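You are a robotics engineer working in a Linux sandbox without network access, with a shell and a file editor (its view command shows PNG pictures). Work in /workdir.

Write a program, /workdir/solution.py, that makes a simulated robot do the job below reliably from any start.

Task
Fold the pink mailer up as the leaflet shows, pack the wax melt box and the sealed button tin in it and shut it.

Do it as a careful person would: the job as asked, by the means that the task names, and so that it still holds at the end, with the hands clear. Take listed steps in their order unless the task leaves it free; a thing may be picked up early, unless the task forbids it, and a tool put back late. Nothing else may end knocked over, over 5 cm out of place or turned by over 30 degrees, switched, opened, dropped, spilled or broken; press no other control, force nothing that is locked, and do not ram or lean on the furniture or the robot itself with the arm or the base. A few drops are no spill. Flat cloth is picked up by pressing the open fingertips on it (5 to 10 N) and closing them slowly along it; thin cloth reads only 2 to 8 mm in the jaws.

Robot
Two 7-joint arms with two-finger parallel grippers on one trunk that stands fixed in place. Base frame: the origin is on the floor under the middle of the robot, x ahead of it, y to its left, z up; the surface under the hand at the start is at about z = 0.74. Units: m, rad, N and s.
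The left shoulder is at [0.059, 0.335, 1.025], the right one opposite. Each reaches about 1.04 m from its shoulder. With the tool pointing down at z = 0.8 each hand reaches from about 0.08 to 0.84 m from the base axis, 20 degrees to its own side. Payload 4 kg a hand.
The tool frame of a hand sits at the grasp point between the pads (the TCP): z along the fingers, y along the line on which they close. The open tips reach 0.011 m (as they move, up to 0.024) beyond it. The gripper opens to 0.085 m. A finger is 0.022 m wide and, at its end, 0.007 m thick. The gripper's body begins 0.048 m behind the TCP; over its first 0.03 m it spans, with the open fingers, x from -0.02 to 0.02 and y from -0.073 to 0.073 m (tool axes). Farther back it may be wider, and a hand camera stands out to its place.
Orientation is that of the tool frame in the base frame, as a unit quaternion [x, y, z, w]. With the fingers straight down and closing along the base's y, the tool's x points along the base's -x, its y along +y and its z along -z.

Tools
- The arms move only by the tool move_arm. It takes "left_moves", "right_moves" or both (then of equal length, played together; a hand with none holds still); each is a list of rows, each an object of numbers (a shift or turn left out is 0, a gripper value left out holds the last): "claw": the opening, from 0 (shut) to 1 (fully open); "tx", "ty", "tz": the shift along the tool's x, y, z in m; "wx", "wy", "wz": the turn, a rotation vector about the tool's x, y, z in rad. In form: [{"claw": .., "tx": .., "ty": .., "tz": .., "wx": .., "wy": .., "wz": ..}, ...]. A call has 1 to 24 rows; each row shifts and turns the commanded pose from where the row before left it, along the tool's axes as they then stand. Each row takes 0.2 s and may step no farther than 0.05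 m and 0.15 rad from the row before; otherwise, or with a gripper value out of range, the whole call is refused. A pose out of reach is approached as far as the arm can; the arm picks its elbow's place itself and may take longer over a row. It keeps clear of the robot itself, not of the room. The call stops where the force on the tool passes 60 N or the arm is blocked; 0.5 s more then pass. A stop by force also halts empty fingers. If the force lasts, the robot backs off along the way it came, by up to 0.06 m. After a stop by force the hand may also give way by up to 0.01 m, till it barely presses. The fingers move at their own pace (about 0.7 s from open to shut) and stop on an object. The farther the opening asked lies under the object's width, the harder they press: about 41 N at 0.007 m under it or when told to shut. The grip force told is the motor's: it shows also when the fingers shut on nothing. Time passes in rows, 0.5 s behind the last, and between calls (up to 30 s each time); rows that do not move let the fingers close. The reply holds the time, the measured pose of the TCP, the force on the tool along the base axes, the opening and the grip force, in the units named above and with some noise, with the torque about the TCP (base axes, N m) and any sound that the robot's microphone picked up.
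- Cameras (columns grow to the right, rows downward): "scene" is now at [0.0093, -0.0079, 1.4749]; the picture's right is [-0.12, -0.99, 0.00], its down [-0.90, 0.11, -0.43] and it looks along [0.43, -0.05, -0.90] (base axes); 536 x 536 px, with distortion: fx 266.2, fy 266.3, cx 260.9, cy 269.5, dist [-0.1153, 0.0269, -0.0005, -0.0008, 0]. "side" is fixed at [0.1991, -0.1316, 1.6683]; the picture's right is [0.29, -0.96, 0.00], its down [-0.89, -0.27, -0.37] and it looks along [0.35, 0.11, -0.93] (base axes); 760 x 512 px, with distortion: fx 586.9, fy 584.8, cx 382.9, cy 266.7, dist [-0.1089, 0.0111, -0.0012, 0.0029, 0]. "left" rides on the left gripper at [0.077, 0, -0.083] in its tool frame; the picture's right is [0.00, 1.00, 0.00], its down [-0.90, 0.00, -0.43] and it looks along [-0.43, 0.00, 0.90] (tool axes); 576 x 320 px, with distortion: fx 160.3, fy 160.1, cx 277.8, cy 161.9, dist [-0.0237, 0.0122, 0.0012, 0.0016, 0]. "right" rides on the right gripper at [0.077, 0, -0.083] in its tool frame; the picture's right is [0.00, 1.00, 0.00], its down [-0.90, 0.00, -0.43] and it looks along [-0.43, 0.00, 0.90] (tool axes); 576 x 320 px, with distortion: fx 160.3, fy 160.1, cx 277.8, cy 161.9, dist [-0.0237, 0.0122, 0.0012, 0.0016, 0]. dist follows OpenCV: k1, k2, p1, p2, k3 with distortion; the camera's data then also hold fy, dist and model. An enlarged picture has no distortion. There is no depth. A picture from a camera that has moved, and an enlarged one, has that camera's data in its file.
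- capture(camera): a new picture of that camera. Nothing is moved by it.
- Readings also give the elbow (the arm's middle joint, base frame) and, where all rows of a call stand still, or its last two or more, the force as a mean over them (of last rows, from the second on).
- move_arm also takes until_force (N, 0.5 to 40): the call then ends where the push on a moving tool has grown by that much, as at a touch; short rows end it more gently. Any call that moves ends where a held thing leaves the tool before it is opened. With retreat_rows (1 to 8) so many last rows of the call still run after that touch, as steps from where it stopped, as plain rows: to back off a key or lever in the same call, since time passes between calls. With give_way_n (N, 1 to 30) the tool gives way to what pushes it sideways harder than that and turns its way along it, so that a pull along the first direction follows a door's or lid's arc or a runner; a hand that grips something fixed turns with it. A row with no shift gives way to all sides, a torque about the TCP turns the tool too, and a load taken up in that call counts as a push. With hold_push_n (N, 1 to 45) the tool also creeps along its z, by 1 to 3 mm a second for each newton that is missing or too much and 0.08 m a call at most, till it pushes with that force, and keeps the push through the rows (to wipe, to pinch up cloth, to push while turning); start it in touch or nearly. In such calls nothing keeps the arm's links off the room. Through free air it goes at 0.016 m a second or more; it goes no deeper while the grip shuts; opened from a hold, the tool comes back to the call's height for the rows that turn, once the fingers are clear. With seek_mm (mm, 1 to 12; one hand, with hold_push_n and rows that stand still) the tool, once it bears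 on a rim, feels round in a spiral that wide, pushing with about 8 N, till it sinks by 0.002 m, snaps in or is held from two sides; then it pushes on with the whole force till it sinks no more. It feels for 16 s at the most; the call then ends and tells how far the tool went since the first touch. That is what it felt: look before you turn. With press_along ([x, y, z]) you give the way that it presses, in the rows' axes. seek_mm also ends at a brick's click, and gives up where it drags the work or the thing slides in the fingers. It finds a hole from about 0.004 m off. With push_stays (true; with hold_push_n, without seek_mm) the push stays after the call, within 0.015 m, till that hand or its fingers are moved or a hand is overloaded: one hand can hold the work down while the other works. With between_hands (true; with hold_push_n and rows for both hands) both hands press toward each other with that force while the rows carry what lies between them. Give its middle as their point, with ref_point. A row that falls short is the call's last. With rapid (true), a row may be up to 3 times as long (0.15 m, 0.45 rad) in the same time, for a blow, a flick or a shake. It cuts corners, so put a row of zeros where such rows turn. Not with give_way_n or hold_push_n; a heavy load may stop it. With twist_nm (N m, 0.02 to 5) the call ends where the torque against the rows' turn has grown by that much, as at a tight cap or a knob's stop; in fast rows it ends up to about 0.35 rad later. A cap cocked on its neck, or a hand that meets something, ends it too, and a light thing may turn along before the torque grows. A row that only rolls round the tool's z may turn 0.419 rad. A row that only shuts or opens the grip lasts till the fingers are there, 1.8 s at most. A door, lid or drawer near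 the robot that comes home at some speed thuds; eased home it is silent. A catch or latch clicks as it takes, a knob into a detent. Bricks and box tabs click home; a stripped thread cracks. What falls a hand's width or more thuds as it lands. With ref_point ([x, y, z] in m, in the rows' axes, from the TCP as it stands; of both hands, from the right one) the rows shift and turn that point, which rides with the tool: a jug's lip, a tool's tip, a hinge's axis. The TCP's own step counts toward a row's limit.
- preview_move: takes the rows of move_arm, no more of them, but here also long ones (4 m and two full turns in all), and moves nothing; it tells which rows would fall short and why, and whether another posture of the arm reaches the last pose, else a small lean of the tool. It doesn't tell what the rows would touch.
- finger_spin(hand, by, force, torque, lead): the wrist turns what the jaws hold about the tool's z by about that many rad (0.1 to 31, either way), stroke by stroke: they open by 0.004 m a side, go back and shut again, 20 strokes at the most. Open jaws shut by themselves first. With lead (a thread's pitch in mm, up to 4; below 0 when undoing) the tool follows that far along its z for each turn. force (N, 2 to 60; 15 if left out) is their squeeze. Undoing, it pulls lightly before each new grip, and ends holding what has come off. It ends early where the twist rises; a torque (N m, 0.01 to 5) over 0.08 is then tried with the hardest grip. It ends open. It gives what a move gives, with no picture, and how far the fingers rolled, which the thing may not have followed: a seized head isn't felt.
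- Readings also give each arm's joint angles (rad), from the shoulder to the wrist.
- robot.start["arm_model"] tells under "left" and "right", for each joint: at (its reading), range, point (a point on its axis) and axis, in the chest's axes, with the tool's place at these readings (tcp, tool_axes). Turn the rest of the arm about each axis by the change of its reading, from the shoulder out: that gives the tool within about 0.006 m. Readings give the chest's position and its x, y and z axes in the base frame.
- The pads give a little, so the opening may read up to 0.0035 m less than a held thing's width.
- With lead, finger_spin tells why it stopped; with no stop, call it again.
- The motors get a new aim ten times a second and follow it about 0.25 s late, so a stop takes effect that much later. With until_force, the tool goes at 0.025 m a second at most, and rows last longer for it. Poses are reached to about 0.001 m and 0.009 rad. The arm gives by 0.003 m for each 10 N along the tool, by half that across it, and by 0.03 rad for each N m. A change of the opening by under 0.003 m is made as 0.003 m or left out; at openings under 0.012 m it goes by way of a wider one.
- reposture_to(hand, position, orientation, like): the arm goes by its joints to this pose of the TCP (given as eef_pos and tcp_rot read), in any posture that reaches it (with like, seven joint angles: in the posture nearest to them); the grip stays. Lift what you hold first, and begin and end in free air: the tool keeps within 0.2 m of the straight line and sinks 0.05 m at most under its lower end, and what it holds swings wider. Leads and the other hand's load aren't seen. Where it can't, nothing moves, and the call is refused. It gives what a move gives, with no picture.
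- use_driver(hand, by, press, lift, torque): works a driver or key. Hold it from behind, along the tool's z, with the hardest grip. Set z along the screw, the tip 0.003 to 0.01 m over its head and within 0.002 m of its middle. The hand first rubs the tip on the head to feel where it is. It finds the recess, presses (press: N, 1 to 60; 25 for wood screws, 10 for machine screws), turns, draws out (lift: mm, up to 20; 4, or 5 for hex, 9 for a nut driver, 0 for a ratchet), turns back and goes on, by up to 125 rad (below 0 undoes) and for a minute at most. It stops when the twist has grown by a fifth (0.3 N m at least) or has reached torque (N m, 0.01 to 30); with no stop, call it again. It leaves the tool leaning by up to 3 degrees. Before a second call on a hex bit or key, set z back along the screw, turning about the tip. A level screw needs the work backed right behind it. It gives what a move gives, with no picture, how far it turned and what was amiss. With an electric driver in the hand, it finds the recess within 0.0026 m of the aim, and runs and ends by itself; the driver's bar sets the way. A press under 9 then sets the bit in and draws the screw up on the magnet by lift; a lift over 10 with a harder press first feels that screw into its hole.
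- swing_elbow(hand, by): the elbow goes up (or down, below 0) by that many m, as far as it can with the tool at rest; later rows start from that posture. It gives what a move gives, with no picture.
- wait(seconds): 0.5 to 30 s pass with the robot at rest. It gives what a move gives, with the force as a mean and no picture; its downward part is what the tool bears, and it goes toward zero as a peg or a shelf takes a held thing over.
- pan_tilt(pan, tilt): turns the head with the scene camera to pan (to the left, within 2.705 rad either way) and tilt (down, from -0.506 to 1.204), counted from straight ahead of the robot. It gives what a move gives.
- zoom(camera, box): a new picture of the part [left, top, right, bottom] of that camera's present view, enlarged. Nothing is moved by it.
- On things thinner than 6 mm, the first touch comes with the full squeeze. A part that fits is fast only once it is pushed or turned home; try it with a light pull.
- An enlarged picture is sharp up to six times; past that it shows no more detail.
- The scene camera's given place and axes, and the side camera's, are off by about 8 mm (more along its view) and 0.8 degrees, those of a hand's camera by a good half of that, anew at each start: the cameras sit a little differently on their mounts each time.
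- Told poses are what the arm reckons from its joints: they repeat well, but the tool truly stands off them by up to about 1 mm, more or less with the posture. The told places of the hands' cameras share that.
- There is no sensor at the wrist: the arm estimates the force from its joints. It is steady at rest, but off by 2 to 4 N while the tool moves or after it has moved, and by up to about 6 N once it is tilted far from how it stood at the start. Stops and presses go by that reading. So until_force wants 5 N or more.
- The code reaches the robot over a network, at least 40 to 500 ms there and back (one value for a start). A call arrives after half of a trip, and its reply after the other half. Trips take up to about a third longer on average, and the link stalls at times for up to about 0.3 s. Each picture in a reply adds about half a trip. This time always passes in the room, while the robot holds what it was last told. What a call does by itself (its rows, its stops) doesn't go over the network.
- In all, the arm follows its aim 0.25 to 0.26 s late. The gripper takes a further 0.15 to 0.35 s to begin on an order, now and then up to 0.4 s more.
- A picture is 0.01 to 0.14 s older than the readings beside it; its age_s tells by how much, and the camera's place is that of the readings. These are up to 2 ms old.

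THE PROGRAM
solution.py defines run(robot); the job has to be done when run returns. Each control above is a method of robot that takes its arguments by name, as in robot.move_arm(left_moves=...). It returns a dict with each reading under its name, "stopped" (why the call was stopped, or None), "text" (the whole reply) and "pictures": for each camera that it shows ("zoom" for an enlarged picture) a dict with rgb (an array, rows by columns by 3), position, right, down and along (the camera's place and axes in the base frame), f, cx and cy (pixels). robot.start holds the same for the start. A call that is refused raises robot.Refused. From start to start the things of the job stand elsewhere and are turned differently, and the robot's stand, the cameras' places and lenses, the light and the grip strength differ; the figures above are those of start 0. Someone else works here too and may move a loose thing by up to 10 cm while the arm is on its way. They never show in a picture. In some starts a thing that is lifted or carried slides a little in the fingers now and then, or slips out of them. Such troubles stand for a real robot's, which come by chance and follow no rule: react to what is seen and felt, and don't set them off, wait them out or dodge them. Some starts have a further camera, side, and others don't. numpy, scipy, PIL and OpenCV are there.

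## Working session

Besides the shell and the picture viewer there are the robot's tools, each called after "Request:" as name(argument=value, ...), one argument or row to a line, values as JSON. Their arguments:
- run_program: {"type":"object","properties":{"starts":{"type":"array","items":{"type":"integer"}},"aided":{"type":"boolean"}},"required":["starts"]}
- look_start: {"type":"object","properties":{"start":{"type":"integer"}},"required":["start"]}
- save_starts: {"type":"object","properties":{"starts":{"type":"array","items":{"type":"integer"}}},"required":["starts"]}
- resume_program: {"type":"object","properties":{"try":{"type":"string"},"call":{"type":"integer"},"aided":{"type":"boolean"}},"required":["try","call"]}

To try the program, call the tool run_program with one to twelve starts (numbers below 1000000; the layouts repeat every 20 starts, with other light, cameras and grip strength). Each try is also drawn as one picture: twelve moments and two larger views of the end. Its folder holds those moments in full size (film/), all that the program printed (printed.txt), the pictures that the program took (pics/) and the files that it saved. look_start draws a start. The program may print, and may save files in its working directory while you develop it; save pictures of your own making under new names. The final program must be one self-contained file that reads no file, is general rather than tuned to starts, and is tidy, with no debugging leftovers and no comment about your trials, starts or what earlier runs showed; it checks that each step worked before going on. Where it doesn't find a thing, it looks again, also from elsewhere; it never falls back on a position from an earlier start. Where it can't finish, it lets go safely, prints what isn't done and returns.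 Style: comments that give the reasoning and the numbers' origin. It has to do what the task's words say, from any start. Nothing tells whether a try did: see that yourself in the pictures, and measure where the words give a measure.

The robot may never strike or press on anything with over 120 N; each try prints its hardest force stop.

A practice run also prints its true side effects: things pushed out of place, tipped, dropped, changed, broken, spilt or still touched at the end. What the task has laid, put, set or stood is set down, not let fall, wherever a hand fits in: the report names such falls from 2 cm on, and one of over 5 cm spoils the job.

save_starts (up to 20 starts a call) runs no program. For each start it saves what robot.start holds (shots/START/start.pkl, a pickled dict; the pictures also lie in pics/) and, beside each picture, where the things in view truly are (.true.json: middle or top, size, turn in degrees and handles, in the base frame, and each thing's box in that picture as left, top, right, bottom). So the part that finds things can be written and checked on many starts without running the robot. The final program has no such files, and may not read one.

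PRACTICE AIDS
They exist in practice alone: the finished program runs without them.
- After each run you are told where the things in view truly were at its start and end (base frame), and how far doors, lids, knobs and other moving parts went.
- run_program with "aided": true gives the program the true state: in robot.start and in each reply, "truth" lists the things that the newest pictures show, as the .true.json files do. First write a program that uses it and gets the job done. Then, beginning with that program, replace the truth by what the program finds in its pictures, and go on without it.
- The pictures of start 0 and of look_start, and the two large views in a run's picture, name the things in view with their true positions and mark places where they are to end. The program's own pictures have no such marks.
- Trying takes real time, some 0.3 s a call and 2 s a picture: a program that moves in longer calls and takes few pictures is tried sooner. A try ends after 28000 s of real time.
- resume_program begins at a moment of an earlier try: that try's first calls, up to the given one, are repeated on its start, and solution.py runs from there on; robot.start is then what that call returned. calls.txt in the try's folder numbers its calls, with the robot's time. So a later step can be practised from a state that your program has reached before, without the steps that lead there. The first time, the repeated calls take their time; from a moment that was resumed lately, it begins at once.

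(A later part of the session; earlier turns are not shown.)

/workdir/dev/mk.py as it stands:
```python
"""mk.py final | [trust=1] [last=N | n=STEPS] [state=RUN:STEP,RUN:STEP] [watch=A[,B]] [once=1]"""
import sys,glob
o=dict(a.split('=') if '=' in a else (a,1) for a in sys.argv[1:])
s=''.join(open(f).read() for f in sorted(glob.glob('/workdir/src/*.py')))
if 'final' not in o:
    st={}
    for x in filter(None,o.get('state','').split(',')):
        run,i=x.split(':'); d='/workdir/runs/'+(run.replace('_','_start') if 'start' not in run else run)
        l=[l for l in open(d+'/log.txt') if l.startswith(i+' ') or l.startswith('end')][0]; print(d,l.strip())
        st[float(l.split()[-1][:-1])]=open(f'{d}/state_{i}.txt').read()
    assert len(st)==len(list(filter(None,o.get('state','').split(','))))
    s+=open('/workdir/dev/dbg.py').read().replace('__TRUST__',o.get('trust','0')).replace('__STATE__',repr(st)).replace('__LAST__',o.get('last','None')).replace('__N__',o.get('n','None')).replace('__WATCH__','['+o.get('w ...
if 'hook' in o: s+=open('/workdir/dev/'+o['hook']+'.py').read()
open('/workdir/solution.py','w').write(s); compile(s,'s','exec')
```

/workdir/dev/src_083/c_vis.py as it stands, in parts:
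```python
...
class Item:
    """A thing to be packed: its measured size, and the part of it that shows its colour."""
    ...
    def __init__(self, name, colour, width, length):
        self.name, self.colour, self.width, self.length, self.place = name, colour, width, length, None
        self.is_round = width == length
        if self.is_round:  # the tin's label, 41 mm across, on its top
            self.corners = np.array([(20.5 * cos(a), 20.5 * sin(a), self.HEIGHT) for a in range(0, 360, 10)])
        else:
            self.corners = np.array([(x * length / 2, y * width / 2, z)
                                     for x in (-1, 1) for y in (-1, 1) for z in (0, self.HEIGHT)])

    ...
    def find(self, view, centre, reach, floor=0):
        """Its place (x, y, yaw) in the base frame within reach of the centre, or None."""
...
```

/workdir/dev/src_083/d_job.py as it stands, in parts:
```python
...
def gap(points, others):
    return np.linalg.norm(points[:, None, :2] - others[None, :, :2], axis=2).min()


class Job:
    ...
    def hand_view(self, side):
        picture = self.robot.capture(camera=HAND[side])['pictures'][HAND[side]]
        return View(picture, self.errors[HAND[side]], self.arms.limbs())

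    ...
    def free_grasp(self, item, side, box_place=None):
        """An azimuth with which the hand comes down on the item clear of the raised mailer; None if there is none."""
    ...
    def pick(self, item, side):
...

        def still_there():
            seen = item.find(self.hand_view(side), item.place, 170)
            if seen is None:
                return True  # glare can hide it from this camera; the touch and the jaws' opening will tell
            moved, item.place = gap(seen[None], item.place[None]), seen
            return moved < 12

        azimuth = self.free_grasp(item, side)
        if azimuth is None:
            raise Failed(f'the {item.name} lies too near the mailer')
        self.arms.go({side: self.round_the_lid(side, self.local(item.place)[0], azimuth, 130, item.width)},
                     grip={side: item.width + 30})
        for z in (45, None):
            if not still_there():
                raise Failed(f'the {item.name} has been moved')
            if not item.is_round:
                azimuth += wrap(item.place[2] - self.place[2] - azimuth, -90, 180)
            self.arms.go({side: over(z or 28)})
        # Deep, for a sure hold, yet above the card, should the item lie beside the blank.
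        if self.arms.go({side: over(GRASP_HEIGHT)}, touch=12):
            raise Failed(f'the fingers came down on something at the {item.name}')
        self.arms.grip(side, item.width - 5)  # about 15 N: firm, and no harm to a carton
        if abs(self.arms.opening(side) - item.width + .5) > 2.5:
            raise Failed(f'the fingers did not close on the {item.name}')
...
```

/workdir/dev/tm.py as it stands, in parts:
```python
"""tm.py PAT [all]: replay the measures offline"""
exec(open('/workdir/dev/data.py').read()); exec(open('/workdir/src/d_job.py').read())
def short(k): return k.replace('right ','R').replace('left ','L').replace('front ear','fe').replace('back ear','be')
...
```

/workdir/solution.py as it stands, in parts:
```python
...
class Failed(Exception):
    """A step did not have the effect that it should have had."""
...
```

```bash
cd /workdir && python3 - <<'E'
p='src/d_job.py'; s=open(p).read()
old=s[s.index("        def still_there():"):s.index("        azimuth = self.free_grasp(item, side)\n        if azimuth is None:")]
new='''        def check_place():
            before, seen = item.place, item.find(self.hand_view(side), item.place, 170)
            if seen is not None:
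                item.place = seen
                if gap(seen[None], before[None]) > 12:
                    raise Failed(f'the {item.name} has been moved')
            elif item.missed_at is None or gap(item.missed_at[None], before[None]) > 12:
                # It is gone, or glare hides it from this camera. Only if a new look from elsewhere finds it at
                # the same place again is it taken unseen; the touch and the jaws' opening then tell.
                item.missed_at = before
                raise Failed(f'the {item.name} is not to be seen where it lay')

'''
s=s.replace(old,new)
old2='''            if not still_there():
                raise Failed(f'the {item.name} has been moved')
'''
assert old2 in s
s=s.replace(old2,"            check_place()\n")
open(p,'w').write(s)
p='src/c_vis.py'; s=open(p).read()
old="        self.is_round = width == length\n"
assert s.count(old)==1
s=s.replace(old,"        self.missed_at = None  # the place at which a hand that came to take it did not see it\n"+old)
open(p,'w').write(s)
E
cat > dev/blind.py <<'E'


# test hook: the hand's camera never finds the item during a pick
_pick, _find = Job.pick, Item.find


def _blind_pick(self, item, side):
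    Item.find = lambda *a, **k: None
    try:
        return _pick(self, item, side)
    finally:
        Item.find = _find


Job.pick = _blind_pick
E
python3 dev/mk.py final && diff solution.py dev/final_083.py; awk 'length>120' solution.py | wc -l; python3 -m pyflakes solution.py 2>&1 | head
```

```text
514d513
<         self.missed_at = None  # the place at which a hand that came to take it did not see it
837,847c836,841
<         def check_place():
<             before, seen = item.place, item.find(self.hand_view(side), item.place, 170)
<             if seen is not None:
<                 item.place = seen
<                 if gap(seen[None], before[None]) > 12:
<                     raise Failed(f'the {item.name} has been moved')
<             elif item.missed_at is None or gap(item.missed_at[None], before[None]) > 12:
<                 # It is gone, or glare hides it from this camera. Only if a new look from elsewhere finds it at
<                 # the same place again is it taken unseen; the touch and the jaws' opening then tell.
<                 item.missed_at = before
<                 raise Failed(f'the {item.name} is not to be seen where it lay')
---
>         def still_there():
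>             seen = item.find(self.hand_view(side), item.place, 170)
>             if seen is None:
>                 return True  # glare can hide it from this camera; the touch and the jaws' opening will tell
>             moved, item.place = gap(seen[None], item.place[None]), seen
>             return moved < 12
855c849,850
<             check_place()
---
>             if not still_there():
>                 raise Failed(f'the {item.name} has been moved')
0
python3.13: No module named pyflakes
```

```bash
cd /workdir && python3 dev/mk.py final hook=blind && tail -18 solution.py
```

```text
            print('Not done:', ', '.join(title for title, _ in steps[index:]))
            return
    print('The mailer is folded, packed and shut.')


# test hook: the hand's camera never finds the item during a pick
_pick, _find = Job.pick, Item.find


def _blind_pick(self, item, side):
    Item.find = lambda *a, **k: None
    try:
        return _pick(self, item, side)
    finally:
        Item.find = _find


Job.pick = _blind_pick
```

Request:
run_program(
  starts=[60107],
)

```text
start 60107: the program ran to its end; ended at 925 s after 387 calls; force stops 0; side effects: none; picture: runs/084_start60107/film.png
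truly, at the start (base frame, m): pink mailer middle [0.403, 0.038, 0.741], turned -83.0 degrees; wax melt box middle [0.443, 0.327, 0.748], turned 121.0 degrees; pink mailer inside top [0.407, 0.039, 0.743], turned -83.0 degrees; sealed button tin middle [0.58, -0.164, 0.748], turned 48.0 degrees; pink mailer right back ear middle [0.499, -0.064, 0.741], turned to 0.0 degrees (shut 90.0, open 0.0); pink mailer right lid wing middle [0.582, -0.047, 0.741], turned to 0.0 degrees (shut 90.0, open 0.0); pink mailer right wall top middle [0.422, -0.122, 0.741], turned to 0.0 degrees (shut 90.0, open 0.0); pink mailer right outer wall middle [0.417, -0.087, 0.741], turned to -0.0 degrees (shut 90.0, open 0.0); pink mailer right inner wall middle [0.426, -0.157, 0.741], turned to 0.0 degrees (shut 90.0, open 0.0); pink mailer back wall middle [0.487, 0.048, 0.741], turned to -0.0 degrees (shut 90.0, open 0.0); pink mailer lid middle [0.57, 0.058, 0.741], turned to -0.0 degrees (shut 90.0, open 0.0); pink mailer tuck flap middle [0.649, 0.067, 0.741], turned to -0.0 degrees (shut 90.0, open 0.0); pink mailer right front ear middle [0.333, -0.084, 0.741], turned to -0.0 degrees (shut 90.0, open 0.0); pink mailer left inner wall middle [0.38, 0.234, 0.741], turned to 0.0 degrees (shut 90.0, open 0.0); pink mailer left back ear middle [0.472, 0.161, 0.741], turned to 0.0 degrees (shut 90.0, open 0.0); pink mailer left wall top middle [0.384, 0.199, 0.741], turned to 0.0 degrees (shut 90.0, open 0.0)
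truly, at the end (base frame, m): pink mailer middle [0.456, 0.0, 0.741], turned -90.0 degrees; wax melt box middle [0.457, 0.041, 0.751], turned 0.0 degrees; pink mailer inside top [0.46, 0.0, 0.743], turned -90.0 degrees; sealed button tin middle [0.459, -0.018, 0.751], turned 45.0 degrees; brass v letter middle [0.54, -0.377, 0.754], turned -90.0 degrees; brass k letter middle [0.54, -0.427, 0.754], turned -90.0 degrees; corrugated card layer middle [0.379, 0.562, 0.754], turned -90.0 degrees; ribbed drying rack middle [0.42, 0.562, 0.746], turned -90.0 degrees; blue daisy blotter middle [0.462, 0.562, 0.754], turned -90.0 degrees; pink viola blotter middle [0.296, 0.562, 0.754], turned -90.0 degrees; brass diamond ornament middle [0.606, -0.377, 0.754], turned -90.0 degrees; brass e letter middle [0.606, -0.427, 0.754], turned -90.0 degrees; corrugated card layer middle [0.545, 0.562, 0.754], turned -90.0 degrees; pink mailer left wall top middle [0.456, 0.091, 0.806], turned to 91.4 degrees (shut 90.0, open 0.0); pink mailer right wall top middle [0.457, -0.09, 0.806], turned to 93.0 degrees (shut 90.0, open 0.0); green type tray middle [0.625, -0.402, 0.744], turned -90.0 degrees
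truly, parts that move: pink mailer right back ear turns from 90 (shut) to 0 (open) degrees: 0 at the start, -72.5 to 169.6 on the way, 89.5 at the end; pink mailer right lid wing turns from 90 (shut) to 0 (open) degrees: 0 at the start, -4.9 to 172 on the way, 91.7 at the end; pink mailer right wall top turns from 90 (shut) to 0 (open) degrees: 0 at the start, 0 to 99.4 on the way, 93 at the end; pink mailer right outer wall turns from 90 (shut) to 0 (open) degrees: -0 at the start, -0 to 90.4 on the way, 89.6 at the end; pink mailer right inner wall turns from 90 (shut) to 0 (open) degrees: 0 at the start, 0 to 101.7 on the way, 86.4 at the end; pink mailer back wall turns from 90 (shut) to 0 (open) degrees: -0 at the start, -0.4 to 160.6 on the way, 91.1 at the end; pink mailer lid turns from 90 (shut) to 0 (open) degrees: -0 at the start, -59.5 to 91.4 on the way, 91.4 at the end; pink mailer tuck flap turns from 90 (shut) to 0 (open) degrees: -0 at the start, -0.5 to 117.6 on the way, 88.2 at the end
lay the blank out: the wax melt box is not to be seen where it lay
lay the blank out: the button tin is not to be seen where it lay
pack the wax melt box: the wax melt box is not to be seen where it lay
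pack the button tin: the button tin is not to be seen where it lay
The mailer is folded, packed and shut.
```

```bash
cd /workdir && python3 dev/mk.py final && grep -c "_blind" solution.py; tail -4 solution.py; cp solution.py dev/final_085.py && rm -rf dev/src_085 && cp -r src dev/src_085 && diff solution.py dev/final_083.py | wc -l; ls runs | tail -3
```

```text
0
        if not job.attempt(title, step):
            print('Not done:', ', '.join(title for title, _ in steps[index:]))
            return
    print('The mailer is folded, packed and shut.')
26
083_start61012
083_start61117
084_start60107
```

Request:
run_program(
  starts=[61012],
)

```text
start 61012: the program ran to its end; ended at 924 s after 392 calls; force stops 0; side effects: none; picture: runs/085_start61012/film.png
truly, at the start (base frame, m): pink mailer middle [0.364, -0.053, 0.741], turned -56.0 degrees; wax melt box middle [0.627, 0.231, 0.748], turned 97.0 degrees; pink mailer inside top [0.367, -0.051, 0.743], turned -56.0 degrees; sealed button tin middle [0.611, -0.244, 0.748], turned -10.0 degrees; pink mailer tuck flap middle [0.57, 0.084, 0.741], turned to -0.0 degrees (shut 90.0, open 0.0); pink mailer left lid wing middle [0.445, 0.128, 0.741], turned to 0.0 degrees (shut 90.0, open 0.0); pink mailer lid middle [0.504, 0.04, 0.741], turned to -0.0 degrees (shut 90.0, open 0.0); pink mailer left back ear middle [0.371, 0.087, 0.741], turned to 0.0 degrees (shut 90.0, open 0.0); pink mailer back wall middle [0.435, -0.006, 0.741], turned to -0.0 degrees (shut 90.0, open 0.0); pink mailer right outer wall middle [0.434, -0.158, 0.741], turned to -0.0 degrees (shut 90.0, open 0.0); pink mailer right wall top middle [0.454, -0.188, 0.741], turned to 0.0 degrees (shut 90.0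, open 0.0); pink mailer right inner wall middle [0.473, -0.217, 0.741], turned to 0.0 degrees (shut 90.0, open 0.0); pink mailer right lid wing middle [0.563, -0.048, 0.741], turned to 0.0 degrees (shut 90.0, open 0.0); pink mailer right front ear middle [0.357, -0.194, 0.741], turned to -0.0 degrees (shut 90.0, open 0.0); pink mailer right back ear middle [0.496, -0.101, 0.741], turned to 0.0 degrees (shut 90.0, open 0.0); corrugated card layer middle [0.545, 0.362, 0.754], turned -90.0 degrees
truly, at the end (base frame, m): pink mailer middle [0.454, -0.001, 0.741], turned -91.0 degrees; pink mailer inside top [0.458, -0.001, 0.743], turned -91.0 degrees; sealed button tin middle [0.453, -0.019, 0.751], turned 9.0 degrees; corrugated card layer middle [0.379, 0.362, 0.754], turned -90.0 degrees; ribbed drying rack middle [0.421, 0.362, 0.746], turned -90.0 degrees; blue daisy blotter middle [0.462, 0.362, 0.754], turned -90.0 degrees; pink viola blotter middle [0.296, 0.362, 0.754], turned -90.0 degrees; corrugated card layer middle [0.545, 0.362, 0.754], turned -90.0 degrees; brass wing nut middle [0.548, 0.498, 0.757], turned -90.0 degrees; flower press base middle [0.442, 0.57, 0.772], turned -90.0 degrees; steel washer middle [0.548, 0.545, 0.756], turned -90.0 degrees; pink mailer right wall top middle [0.452, -0.091, 0.806], turned to 92.9 degrees (shut 90.0, open 0.0); brass v letter middle [0.54, -0.577, 0.754], turned -90.0 degrees; pink mailer left wall top middle [0.456, 0.09, 0.806], turned to 92.3 degrees (shut 90.0, open 0.0); hardware block middle [0.548, 0.57, 0.747], turned -90.0 degrees; pink mailer right front ear middle [0.422, -0.09, 0.773], turned to 89.5 degrees (shut 90.0, open 0.0)
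truly, parts that move: pink mailer tuck flap turns from 90 (shut) to 0 (open) degrees: -0 at the start, -0.2 to 120.9 on the way, 88.2 at the end; pink mailer left lid wing turns from 90 (shut) to 0 (open) degrees: 0 at the start, 0 to 172 on the way, 92.1 at the end; pink mailer lid turns from 90 (shut) to 0 (open) degrees: -0 at the start, -59.2 to 91.4 on the way, 91.4 at the end; pink mailer left back ear turns from 90 (shut) to 0 (open) degrees: 0 at the start, -40.8 to 165.7 on the way, 89.5 at the end; pink mailer back wall turns from 90 (shut) to 0 (open) degrees: -0 at the start, -0.4 to 160.7 on the way, 91.2 at the end; pink mailer right outer wall turns from 90 (shut) to 0 (open) degrees: -0 at the start, -0 to 90.4 on the way, 89.6 at the end; pink mailer right wall top turns from 90 (shut) to 0 (open) degrees: 0 at the start, 0 to 99.5 on the way, 92.9 at the end; pink mailer right inner wall turns from 90 (shut) to 0 (open) degrees: 0 at the start, 0 to 104.4 on the way, 86.5 at the end
fold the back wall: the right hand does not hold the lid
pack the wax melt box: the wax melt box has been moved
The mailer is folded, packed and shut.
```

```bash
cd /workdir && ls runs | sed 's/.*start//' | sort -n | uniq | tail -5; sed -n '68,112p' runs/085_start61012/calls.txt | tr '\n' ';'; echo; ls runs/085_start61012/pics | grep png | tr '\n' ' '
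```

```text
60716
60805
60901
61012
61117
68 141.2 s zoom;69 141.8 s capture;70 146.3 s move_arm;71 154.6 s reposture_to;72 160.3 s move_arm;73 162.7 s move_arm;74 163.1 s zoom;75 163.8 s capture;76 165.6 s move_arm;77 167.4 s move_arm;78 168.7 s move_arm;79 170.4 s move_arm;80 172.6 s reposture_to;81 178.3 s move_arm;82 180.0 s move_arm;83 182.1 s move_arm;84 183.8 s move_arm;85 185.4 s move_arm;86 187.3 s move_arm;87 189.4 s move_arm;88 191.8 s move_arm;89 193.3 s move_arm;90 195.2 s move_arm;91 196.8 s move_arm;92 199.1 s move_arm;93 204.2 s reposture_to;94 214.2 s reposture_to;95 214.6 s zoom;96 219.0 s move_arm;97 219.3 s zoom;98 219.9 s capture;99 223.5 s move_arm;100 223.8 s zoom;101 224.5 s capture;102 231.5 s move_arm;103 233.9 s move_arm;104 234.3 s zoom;105 234.9 s capture;106 236.6 s move_arm;107 238.7 s move_arm;108 240.0 s move_arm;109 241.4 s move_arm;110 243.5 s move_arm;111 247.0 s reposture_to;112 252.8 s move_arm;
000_left.png 000_right.png 000_scene.png 000_side.png 005_scene.png 006_zoom.png 008_right.png 011_right.png 013_right.png 019_left.png 022_left.png 024_left.png 029_zoom.png 030_zoom.png 031_zoom.png 032_zoom.png 035_zoom.png 042_zoom.png 045_zoom.png 051_zoom.png 053_zoom.png 059_zoom.png 066_zoom.png 067_left.png 068_right.png 087_zoom.png 088_left.png 095_zoom.png 097_left.png 121_zoom.png 124_zoom.png 125_right.png 127_zoom.png 128_right.png 132_zoom.png 133_left.png 160_zoom.png 161_right.png 176_zoom.png 177_right.png 201_zoom.png 202_left.png 238_zoom.png 239_left.png 276_zoom.png 277_right.png 286_zoom.png 287_zoom.png 289_left.png 291_left.png 298_zoom.png 299_zoom.png 303_zoom.png 304_left.png 314_zoom.png 316_left.png 319_left.png 329_zoom.png 330_left.png 331_left.png 338_zoom.png 339_left.png 340_left.png 345_zoom.png 346_zoom.png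 348_right.png 350_right.png 360_zoom.png 361_right.png 362_right.png 367_zoom.png 368_left.png 376_zoom.png 377_right.png 393_zoom.png 394_right.png 413_zoom.png 414_left.png 438_zoom.png 439_right.png 440_left.png 
```

Request:
run_program(
  starts=[70000,70102,70204,70306,70408,70509,70610,70711,70814,70915,71018,71119],
)

```text
start 70000: the program ran to its end; ended at 742 s after 334 calls; force stops 0; side effects: none; picture: runs/086_start70000/film.png
truly, at the start (base frame, m): pink mailer middle [0.445, -0.039, 0.741], turned -104.0 degrees; wax melt box middle [0.638, 0.145, 0.748], turned -112.0 degrees; pink mailer inside top [0.449, -0.04, 0.743], turned -104.0 degrees; sealed button tin middle [0.599, -0.323, 0.748], turned -141.0 degrees; pink mailer left wall top middle [0.484, 0.118, 0.741], turned to 0.0 degrees (shut 90.0, open 0.0); pink mailer left inner wall middle [0.492, 0.153, 0.741], turned to 0.0 degrees (shut 90.0, open 0.0); pink mailer left outer wall middle [0.475, 0.084, 0.741], turned to -0.0 degrees (shut 90.0, open 0.0); pink mailer left back ear middle [0.553, 0.051, 0.741], turned to 0.0 degrees (shut 90.0, open 0.0); pink mailer right lid wing middle [0.584, -0.181, 0.741], turned to 0.0 degrees (shut 90.0, open 0.0); pink mailer right back ear middle [0.5, -0.168, 0.741], turned to 0.0 degrees (shut 90.0, open 0.0); pink mailer left front ear middle [0.391, 0.091, 0.741], turned to -0.0 degrees (shut 90.0, open 0.0); pink mailer left lid wing middle [0.634, 0.024, 0.741], turned to 0.0 degrees (shut 90.0, open 0.0); pink mailer right inner wall middle [0.399, -0.231, 0.741], turned to 0.0 degrees (shut 90.0, open 0.0); pink mailer right wall top middle [0.407, -0.196, 0.741], turned to 0.0 degrees (shut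 90.0, open 0.0); pink mailer back wall middle [0.528, -0.059, 0.741], turned to -0.0 degrees (shut 90.0, open 0.0); pink mailer right outer wall middle [0.416, -0.161, 0.741], turned to -0.0 degrees (shut 90.0, open 0.0)
truly, at the end (base frame, m): pink mailer middle [0.453, 0.001, 0.741], turned -90.0 degrees; wax melt box middle [0.453, 0.043, 0.751], turned -180.0 degrees; pink mailer inside top [0.457, 0.001, 0.743], turned -90.0 degrees; sealed button tin middle [0.451, -0.019, 0.751], turned -113.0 degrees; pink viola blotter middle [0.346, 0.362, 0.754], turned -90.0 degrees; corrugated card layer middle [0.429, 0.362, 0.754], turned -90.0 degrees; ribbed drying rack middle [0.47, 0.362, 0.746], turned -90.0 degrees; blue daisy blotter middle [0.512, 0.362, 0.754], turned -90.0 degrees; corrugated card layer middle [0.595, 0.362, 0.754], turned -90.0 degrees; flower press base middle [0.492, 0.57, 0.772], turned -90.0 degrees; brass wing nut middle [0.598, 0.498, 0.757], turned -90.0 degrees; pink mailer left wall top middle [0.454, 0.091, 0.806], turned to 93.0 degrees (shut 90.0, open 0.0); pink mailer right wall top middle [0.453, -0.089, 0.806], turned to 91.5 degrees (shut 90.0, open 0.0); steel washer middle [0.598, 0.545, 0.756], turned -90.0 degrees; pink mailer left front ear middle [0.424, 0.091, 0.773], turned to 89.5 degrees (shut 90.0, open 0.0); pink mailer left outer wall middle [0.454, 0.095, 0.774], turned to 89.6 degrees (shut 90.0, open 0.0)
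truly, parts that move: pink mailer left wall top turns from 90 (shut) to 0 (open) degrees: 0 at the start, 0 to 99.4 on the way, 93 at the end; pink mailer left inner wall turns from 90 (shut) to 0 (open) degrees: 0 at the start, 0 to 99.6 on the way, 86.4 at the end; pink mailer left outer wall turns from 90 (shut) to 0 (open) degrees: -0 at the start, -0.4 to 90.4 on the way, 89.6 at the end; pink mailer left back ear turns from 90 (shut) to 0 (open) degrees: 0 at the start, -41.1 to 172 on the way, 89.5 at the end; pink mailer right lid wing turns from 90 (shut) to 0 (open) degrees: 0 at the start, -6.1 to 172 on the way, 94.4 at the end; pink mailer right back ear turns from 90 (shut) to 0 (open) degrees: 0 at the start, -73.6 to 168.9 on the way, 89.5 at the end; pink mailer left front ear turns from 90 (shut) to 0 (open) degrees: -0 at the start, -4.4 to 166 on the way, 89.5 at the end; pink mailer left lid wing turns from 90 (shut) to 0 (open) degrees: 0 at the start, 0 to 172 on the way, 90 at the end
The mailer is folded, packed and shut.

start 70102: the program ran to its end; ended at 663 s after 323 calls; force stops 0; side effects: none; picture: runs/086_start70102/film.png
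truly, at the start (base frame, m): pink mailer middle [0.449, 0.051, 0.741], turned -105.0 degrees; wax melt box middle [0.614, 0.274, 0.748], turned 165.0 degrees; pink mailer inside top [0.453, 0.05, 0.743], turned -105.0 degrees; sealed button tin middle [0.666, -0.204, 0.748], turned -160.0 degrees; pink mailer right back ear middle [0.5, -0.08, 0.741], turned to 0.0 degrees (shut 90.0, open 0.0); pink mailer right lid wing middle [0.583, -0.096, 0.741], turned to 0.0 degrees (shut 90.0, open 0.0); pink mailer right wall top middle [0.406, -0.105, 0.741], turned to 0.0 degrees (shut 90.0, open 0.0); pink mailer right outer wall middle [0.416, -0.07, 0.741], turned to -0.0 degrees (shut 90.0, open 0.0); pink mailer right inner wall middle [0.397, -0.139, 0.741], turned to 0.0 degrees (shut 90.0, open 0.0); pink mailer back wall middle [0.531, 0.028, 0.741], turned to -0.0 degrees (shut 90.0, open 0.0); pink mailer lid middle [0.612, 0.006, 0.741], turned to -0.0 degrees (shut 90.0, open 0.0); pink mailer tuck flap middle [0.688, -0.015, 0.741], turned to -0.0 degrees (shut 90.0, open 0.0); pink mailer left inner wall middle [0.502, 0.241, 0.741], turned to 0.0 degrees (shut 90.0, open 0.0); pink mailer right front ear middle [0.339, -0.036, 0.741], turned to -0.0 degrees (shut 90.0, open 0.0); pink mailer left wall top middle [0.492, 0.207, 0.741], turned to 0.0 degrees (shut 90.0, open 0.0); pink mailer left outer wall middle [0.483, 0.172, 0.741], turned to -0.0 degrees (shut 90.0, open 0.0)
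truly, at the end (base frame, m): pink mailer middle [0.455, 0.001, 0.741], turned -89.0 degrees; wax melt box middle [0.453, 0.045, 0.751], turned 1.0 degrees; pink mailer inside top [0.459, 0.001, 0.743], turned -89.0 degrees; sealed button tin middle [0.456, -0.017, 0.751], turned -137.0 degrees; pink viola blotter middle [0.396, 0.512, 0.754], turned -90.0 degrees; corrugated card layer middle [0.479, 0.512, 0.754], turned -90.0 degrees; ribbed drying rack middle [0.521, 0.512, 0.746], turned -90.0 degrees; blue daisy blotter middle [0.562, 0.512, 0.754], turned -90.0 degrees; pink mailer left wall top middle [0.454, 0.091, 0.806], turned to 92.9 degrees (shut 90.0, open 0.0); pink mailer right wall top middle [0.456, -0.089, 0.806], turned to 92.9 degrees (shut 90.0, open 0.0); brass v letter middle [0.64, -0.427, 0.754], turned -90.0 degrees; brass k letter middle [0.64, -0.477, 0.754], turned -90.0 degrees; pink mailer left front ear middle [0.424, 0.091, 0.773], turned to 89.5 degrees (shut 90.0, open 0.0); pink mailer left outer wall middle [0.454, 0.095, 0.774], turned to 89.6 degrees (shut 90.0, open 0.0); pink mailer right front ear middle [0.426, -0.089, 0.773], turned to 89.5 degrees (shut 90.0, open 0.0); pink mailer right outer wall middle [0.456, -0.092, 0.774], turned to 89.6 degrees (shut 90.0, open 0.0)
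truly, parts that move: pink mailer right back ear turns from 90 (shut) to 0 (open) degrees: 0 at the start, -71.7 to 171.7 on the way, 89.5 at the end; pink mailer right lid wing turns from 90 (shut) to 0 (open) degrees: 0 at the start, -5.8 to 172 on the way, 93.4 at the end; pink mailer right wall top turns from 90 (shut) to 0 (open) degrees: 0 at the start, -0.1 to 99.4 on the way, 92.9 at the end; pink mailer right outer wall turns from 90 (shut) to 0 (open) degrees: -0 at the start, -0 to 90.4 on the way, 89.6 at the end; pink mailer right inner wall turns from 90 (shut) to 0 (open) degrees: 0 at the start, 0 to 100 on the way, 86.5 at the end; pink mailer back wall turns from 90 (shut) to 0 (open) degrees: -0 at the start, -0.4 to 160.3 on the way, 91.2 at the end; pink mailer lid turns from 90 (shut) to 0 (open) degrees: -0 at the start, -58.7 to 91.4 on the way, 91.4 at the end; pink mailer tuck flap turns from 90 (shut) to 0 (open) degrees: -0 at the start, -0.4 to 121.2 on the way, 88.2 at the end
The mailer is folded, packed and shut.

start 70204: the program ran to its end; ended at 704 s after 331 calls; force stops 0; side effects: none; picture: runs/086_start70204/film.png
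truly, at the start (base frame, m): pink mailer middle [0.476, 0.083, 0.741], turned -75.0 degrees; wax melt box middle [0.698, 0.323, 0.748], turned 172.0 degrees; pink mailer inside top [0.48, 0.084, 0.743], turned -75.0 degrees; sealed button tin middle [0.749, -0.236, 0.748], turned -143.0 degrees; pink mailer right inner wall middle [0.528, -0.107, 0.741], turned to 0.0 degrees (shut 90.0, open 0.0); pink mailer left back ear middle [0.526, 0.214, 0.741], turned to 0.0 degrees (shut 90.0, open 0.0); pink mailer left wall top middle [0.433, 0.239, 0.741], turned to 0.0 degrees (shut 90.0, open 0.0); pink mailer left outer wall middle [0.442, 0.204, 0.741], turned to -0.0 degrees (shut 90.0, open 0.0); pink mailer left inner wall middle [0.423, 0.273, 0.741], turned to 0.0 degrees (shut 90.0, open 0.0); pink mailer right wall top middle [0.519, -0.073, 0.741], turned to 0.0 degrees (shut 90.0, open 0.0); pink mailer left lid wing middle [0.61, 0.229, 0.741], turned to 0.0 degrees (shut 90.0, open 0.0); pink mailer right outer wall middle [0.509, -0.039, 0.741], turned to -0.0 degrees (shut 90.0, open 0.0); pink mailer left front ear middle [0.365, 0.169, 0.741], turned to -0.0 degrees (shut 90.0, open 0.0); pink mailer right front ear middle [0.425, -0.049, 0.741], turned to -0.0 degrees (shut 90.0, open 0.0); pink mailer back wall middle [0.558, 0.105, 0.741], turned to -0.0 degrees (shut 90.0, open 0.0); pink mailer right back ear middle [0.586, -0.004, 0.741], turned to 0.0 degrees (shut 90.0, open 0.0)
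truly, at the end (base frame, m): pink mailer middle [0.456, 0.001, 0.741], turned -90.0 degrees; wax melt box middle [0.456, 0.042, 0.751], turned 1.0 degrees; pink mailer inside top [0.46, 0.001, 0.743], turned -90.0 degrees; sealed button tin middle [0.456, -0.016, 0.751], turned -121.0 degrees; pink viola blotter middle [0.396, 0.462, 0.754], turned -90.0 degrees; corrugated card layer middle [0.479, 0.462, 0.754], turned -90.0 degrees; ribbed drying rack middle [0.521, 0.462, 0.746], turned -90.0 degrees; blue daisy blotter middle [0.562, 0.462, 0.754], turned -90.0 degrees; pink mailer left wall top middle [0.456, 0.091, 0.806], turned to 92.8 degrees (shut 90.0, open 0.0); pink mailer right wall top middle [0.456, -0.089, 0.806], turned to 91.6 degrees (shut 90.0, open 0.0); brass v letter middle [0.64, -0.477, 0.754], turned -90.0 degrees; pink mailer left front ear middle [0.426, 0.091, 0.773], turned to 89.5 degrees (shut 90.0, open 0.0); corrugated card layer middle [0.645, 0.462, 0.754], turned -90.0 degrees; pink mailer left outer wall middle [0.456, 0.095, 0.774], turned to 89.6 degrees (shut 90.0, open 0.0); pink mailer right front ear middle [0.426, -0.089, 0.773], turned to 89.5 degrees (shut 90.0, open 0.0); pink mailer right outer wall middle [0.456, -0.093, 0.774], turned to 89.6 degrees (shut 90.0, open 0.0)
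truly, parts that move: pink mailer right inner wall turns from 90 (shut) to 0 (open) degrees: 0 at the start, 0 to 109.9 on the way, 87.8 at the end; pink mailer left back ear turns from 90 (shut) to 0 (open) degrees: 0 at the start, -32.4 to 169.5 on the way, 89.5 at the end; pink mailer left wall top turns from 90 (shut) to 0 (open) degrees: 0 at the start, 0 to 99.4 on the way, 92.8 at the end; pink mailer left outer wall turns from 90 (shut) to 0 (open) degrees: -0 at the start, -0 to 90.4 on the way, 89.6 at the end; pink mailer left inner wall turns from 90 (shut) to 0 (open) degrees: 0 at the start, 0 to 99.3 on the way, 86.6 at the end; pink mailer right wall top turns from 90 (shut) to 0 (open) degrees: 0 at the start, 0 to 99.5 on the way, 91.6 at the end; pink mailer left lid wing turns from 90 (shut) to 0 (open) degrees: 0 at the start, 0 to 172 on the way, 91.1 at the end; pink mailer right outer wall turns from 90 (shut) to 0 (open) degrees: -0 at the start, -0 to 90.4 on the way, 89.6 at the end
The mailer is folded, packed and shut.

start 70306: the program ran to its end; ended at 837 s after 370 calls; force stops 0; side effects: none; picture: runs/086_start70306/film.png
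truly, at the start (base frame, m): pink mailer middle [0.438, 0.03, 0.741], turned -75.0 degrees; wax melt box middle [0.508, 0.25, 0.748], turned -140.0 degrees; pink mailer inside top [0.442, 0.031, 0.743], turned -75.0 degrees; sealed button tin middle [0.485, -0.26, 0.748], turned 30.0 degrees; pink mailer right inner wall middle [0.489, -0.16, 0.741], turned to 0.0 degrees (shut 90.0, open 0.0); pink mailer right wall top middle [0.48, -0.126, 0.741], turned to 0.0 degrees (shut 90.0, open 0.0); pink mailer right outer wall middle [0.471, -0.091, 0.741], turned to -0.0 degrees (shut 90.0, open 0.0); pink mailer right back ear middle [0.548, -0.057, 0.741], turned to 0.0 degrees (shut 90.0, open 0.0); pink mailer right front ear middle [0.387, -0.101, 0.741], turned to -0.0 degrees (shut 90.0, open 0.0); pink mailer left inner wall middle [0.386, 0.22, 0.741], turned to 0.0 degrees (shut 90.0, open 0.0); pink mailer left back ear middle [0.489, 0.161, 0.741], turned to 0.0 degrees (shut 90.0, open 0.0); pink mailer left wall top middle [0.395, 0.186, 0.741], turned to 0.0 degrees (shut 90.0, open 0.0); pink mailer left lid wing middle [0.572, 0.176, 0.741], turned to 0.0 degrees (shut 90.0, open 0.0); blue daisy blotter middle [0.512, 0.412, 0.754], turned -90.0 degrees; pink mailer left outer wall middle [0.405, 0.152, 0.741], turned to -0.0 degrees (shut 90.0, open 0.0); corrugated card layer middle [0.429, 0.412, 0.754], turned -90.0 degrees
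truly, at the end (base frame, m): pink mailer middle [0.452, 0.002, 0.741], turned -90.0 degrees; wax melt box middle [0.45, 0.044, 0.751], turned -179.0 degrees; pink mailer inside top [0.456, 0.002, 0.743], turned -90.0 degrees; sealed button tin middle [0.451, -0.019, 0.751], turned 49.0 degrees; corrugated card layer middle [0.429, 0.412, 0.754], turned -90.0 degrees; pink viola blotter middle [0.346, 0.412, 0.754], turned -90.0 degrees; ribbed drying rack middle [0.471, 0.412, 0.746], turned -90.0 degrees; blue daisy blotter middle [0.512, 0.412, 0.754], turned -90.0 degrees; corrugated card layer middle [0.595, 0.412, 0.754], turned -90.0 degrees; pink mailer left wall top middle [0.452, 0.092, 0.806], turned to 93.0 degrees (shut 90.0, open 0.0); brass v letter middle [0.59, -0.527, 0.754], turned -90.0 degrees; pink mailer right wall top middle [0.451, -0.088, 0.806], turned to 92.9 degrees (shut 90.0, open 0.0); flower press base middle [0.492, 0.62, 0.772], turned -90.0 degrees; brass wing nut middle [0.598, 0.548, 0.757], turned -90.0 degrees; pink mailer left front ear middle [0.422, 0.092, 0.773], turned to 89.5 degrees (shut 90.0, open 0.0); pink mailer left outer wall middle [0.452, 0.095, 0.774], turned to 89.6 degrees (shut 90.0, open 0.0)
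truly, parts that move: pink mailer right inner wall turns from 90 (shut) to 0 (open) degrees: 0 at the start, 0 to 106.2 on the way, 86.5 at the end; pink mailer right wall top turns from 90 (shut) to 0 (open) degrees: 0 at the start, 0 to 99.4 on the way, 92.9 at the end; pink mailer right outer wall turns from 90 (shut) to 0 (open) degrees: -0 at the start, -0 to 90.4 on the way, 89.6 at the end; pink mailer right back ear turns from 90 (shut) to 0 (open) degrees: 0 at the start, -72.7 to 168.6 on the way, 89.5 at the end; pink mailer right front ear turns from 90 (shut) to 0 (open) degrees: -0 at the start, -4.6 to 169 on the way, 89.5 at the end; pink mailer left inner wall turns from 90 (shut) to 0 (open) degrees: 0 at the start, 0 to 102.4 on the way, 86.4 at the end; pink mailer left back ear turns from 90 (shut) to 0 (open) degrees: 0 at the start, -40.6 to 171.5 on the way, 89.5 at the end; pink mailer left wall top turns from 90 (shut) to 0 (open) degrees: 0 at the start, 0 to 99.5 on the way, 93 at the end
pack the button tin: it slipped out of the fingers
The mailer is folded, packed and shut.

start 70408: the program ran to its end; ended at 769 s after 343 calls; force stops 0; side effects: none; picture: runs/086_start70408/film.png
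truly, at the start (base frame, m): pink mailer middle [0.386, 0.097, 0.741], turned -95.0 degrees; wax melt box middle [0.577, 0.315, 0.748], turned 28.0 degrees; pink mailer inside top [0.39, 0.096, 0.743], turned -95.0 degrees; sealed button tin middle [0.571, -0.136, 0.748], turned -112.0 degrees; corrugated card layer middle [0.545, 0.512, 0.754], turned -90.0 degrees; blue daisy blotter middle [0.462, 0.512, 0.754], turned -90.0 degrees; pink mailer right wall top middle [0.373, -0.065, 0.741], turned to 0.0 degrees (shut 90.0, open 0.0); pink mailer right outer wall middle [0.376, -0.029, 0.741], turned to -0.0 degrees (shut 90.0, open 0.0); pink mailer right inner wall middle [0.371, -0.1, 0.741], turned to 0.0 degrees (shut 90.0, open 0.0); ribbed drying rack middle [0.42, 0.512, 0.746], turned -90.0 degrees; pink mailer right front ear middle [0.294, -0.009, 0.741], turned to -0.0 degrees (shut 90.0, open 0.0); pink mailer right back ear middle [0.461, -0.023, 0.741], turned to 0.0 degrees (shut 90.0, open 0.0); pink mailer left inner wall middle [0.402, 0.293, 0.741], turned to 0.0 degrees (shut 90.0, open 0.0); corrugated card layer middle [0.379, 0.512, 0.754], turned -90.0 degrees; pink mailer left lid wing middle [0.563, 0.189, 0.741], turned to 0.0 degrees (shut 90.0, open 0.0); pink mailer left back ear middle [0.479, 0.203, 0.741], turned to 0.0 degrees (shut 90.0, open 0.0)
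truly, at the end (base frame, m): pink mailer middle [0.452, 0.001, 0.741], turned -90.0 degrees; wax melt box middle [0.451, 0.042, 0.751], turned 1.0 degrees; corrugated card layer middle [0.379, 0.512, 0.754], turned -90.0 degrees; ribbed drying rack middle [0.42, 0.512, 0.746], turned -90.0 degrees; blue daisy blotter middle [0.462, 0.512, 0.754], turned -90.0 degrees; pink viola blotter middle [0.296, 0.512, 0.754], turned -90.0 degrees; brass v letter middle [0.54, -0.427, 0.754], turned -90.0 degrees; brass k letter middle [0.54, -0.477, 0.754], turned -90.0 degrees; corrugated card layer middle [0.545, 0.512, 0.754], turned -90.0 degrees; brass diamond ornament middle [0.606, -0.427, 0.754], turned -90.0 degrees; brass e letter middle [0.606, -0.477, 0.754], turned -90.0 degrees; pink mailer left wall top middle [0.451, 0.091, 0.806], turned to 90.9 degrees (shut 90.0, open 0.0); pink mailer right wall top middle [0.453, -0.09, 0.806], turned to 92.9 degrees (shut 90.0, open 0.0); green type tray middle [0.625, -0.452, 0.744], turned -90.0 degrees; pink mailer left front ear middle [0.422, 0.091, 0.773], turned to 89.5 degrees (shut 90.0, open 0.0); pink mailer left outer wall middle [0.451, 0.094, 0.774], turned to 89.6 degrees (shut 90.0, open 0.0)
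truly, parts that move: pink mailer right wall top turns from 90 (shut) to 0 (open) degrees: 0 at the start, -0.1 to 99.5 on the way, 92.9 at the end; pink mailer right outer wall turns from 90 (shut) to 0 (open) degrees: -0 at the start, -0 to 90.4 on the way, 89.6 at the end; pink mailer right inner wall turns from 90 (shut) to 0 (open) degrees: 0 at the start, 0 to 99.5 on the way, 86.4 at the end; pink mailer right front ear turns from 90 (shut) to 0 (open) degrees: -0 at the start, -7.3 to 168 on the way, 89.5 at the end; pink mailer right back ear turns from 90 (shut) to 0 (open) degrees: 0 at the start, -68.3 to 169.4 on the way, 89.5 at the end; pink mailer left inner wall turns from 90 (shut) to 0 (open) degrees: 0 at the start, 0 to 99.4 on the way, 88.4 at the end; pink mailer left lid wing turns from 90 (shut) to 0 (open) degrees: 0 at the start, -0.1 to 172 on the way, 92.2 at the end; pink mailer left back ear turns from 90 (shut) to 0 (open) degrees: 0 at the start, -37.3 to 166 on the way, 89.5 at the end
The mailer is folded, packed and shut.

start 70509: the program ran to its end; ended at 912 s after 383 calls; force stops 0; side effects: none; picture: runs/086_start70509/film.png
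truly, at the start (base frame, m): pink mailer middle [0.468, -0.027, 0.741], turned 39.0 degrees; wax melt box middle [0.608, 0.234, 0.748], turned 159.0 degrees; pink mailer inside top [0.465, -0.024, 0.743], turned 39.0 degrees; sealed button tin middle [0.584, -0.243, 0.748], turned -40.0 degrees; pink mailer left front ear middle [0.433, -0.163, 0.741], turned to -0.0 degrees (shut 90.0, open 0.0); pink mailer front wall middle [0.522, -0.093, 0.741], turned to 0.0 degrees (shut 90.0, open 0.0); pink mailer left outer wall middle [0.37, -0.107, 0.741], turned to -0.0 degrees (shut 90.0, open 0.0); pink mailer left wall top middle [0.343, -0.13, 0.741], turned to 0.0 degrees (shut 90.0, open 0.0); pink mailer left inner wall middle [0.315, -0.152, 0.741], turned to 0.0 degrees (shut 90.0, open 0.0); pink mailer right lid wing middle [0.443, 0.17, 0.741], turned to 0.0 degrees (shut 90.0, open 0.0); brass v letter middle [0.54, -0.477, 0.754], turned -90.0 degrees; pink mailer right back ear middle [0.503, 0.109, 0.741], turned to 0.0 degrees (shut 90.0, open 0.0); pink mailer right front ear middle [0.608, -0.02, 0.741], turned to -0.0 degrees (shut 90.0, open 0.0); brass diamond ornament middle [0.606, -0.477, 0.754], turned -90.0 degrees; pink mailer left back ear middle [0.328, -0.034, 0.741], turned to 0.0 degrees (shut 90.0, open 0.0); pink mailer lid middle [0.361, 0.103, 0.741], turned to -0.0 degrees (shut 90.0, open 0.0)
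truly, at the end (base frame, m): pink mailer middle [0.455, 0.001, 0.741], turned -90.0 degrees; wax melt box middle [0.453, 0.042, 0.751], turned 1.0 degrees; pink mailer inside top [0.459, 0.001, 0.743], turned -90.0 degrees; sealed button tin middle [0.454, -0.018, 0.751], turned -27.0 degrees; corrugated card layer middle [0.379, 0.462, 0.754], turned -90.0 degrees; ribbed drying rack middle [0.42, 0.462, 0.746], turned -90.0 degrees; blue daisy blotter middle [0.462, 0.462, 0.754], turned -90.0 degrees; pink viola blotter middle [0.296, 0.462, 0.754], turned -90.0 degrees; corrugated card layer middle [0.545, 0.462, 0.754], turned -90.0 degrees; brass v letter middle [0.54, -0.477, 0.754], turned -90.0 degrees; brass k letter middle [0.54, -0.527, 0.754], turned -90.0 degrees; brass diamond ornament middle [0.606, -0.477, 0.754], turned -90.0 degrees; pink mailer left wall top middle [0.454, 0.091, 0.806], turned to 92.8 degrees (shut 90.0, open 0.0); pink mailer right wall top middle [0.456, -0.089, 0.806], turned to 92.9 degrees (shut 90.0, open 0.0); brass e letter middle [0.606, -0.527, 0.754], turned -90.0 degrees; brass wing nut middle [0.548, 0.598, 0.757], turned -90.0 degrees
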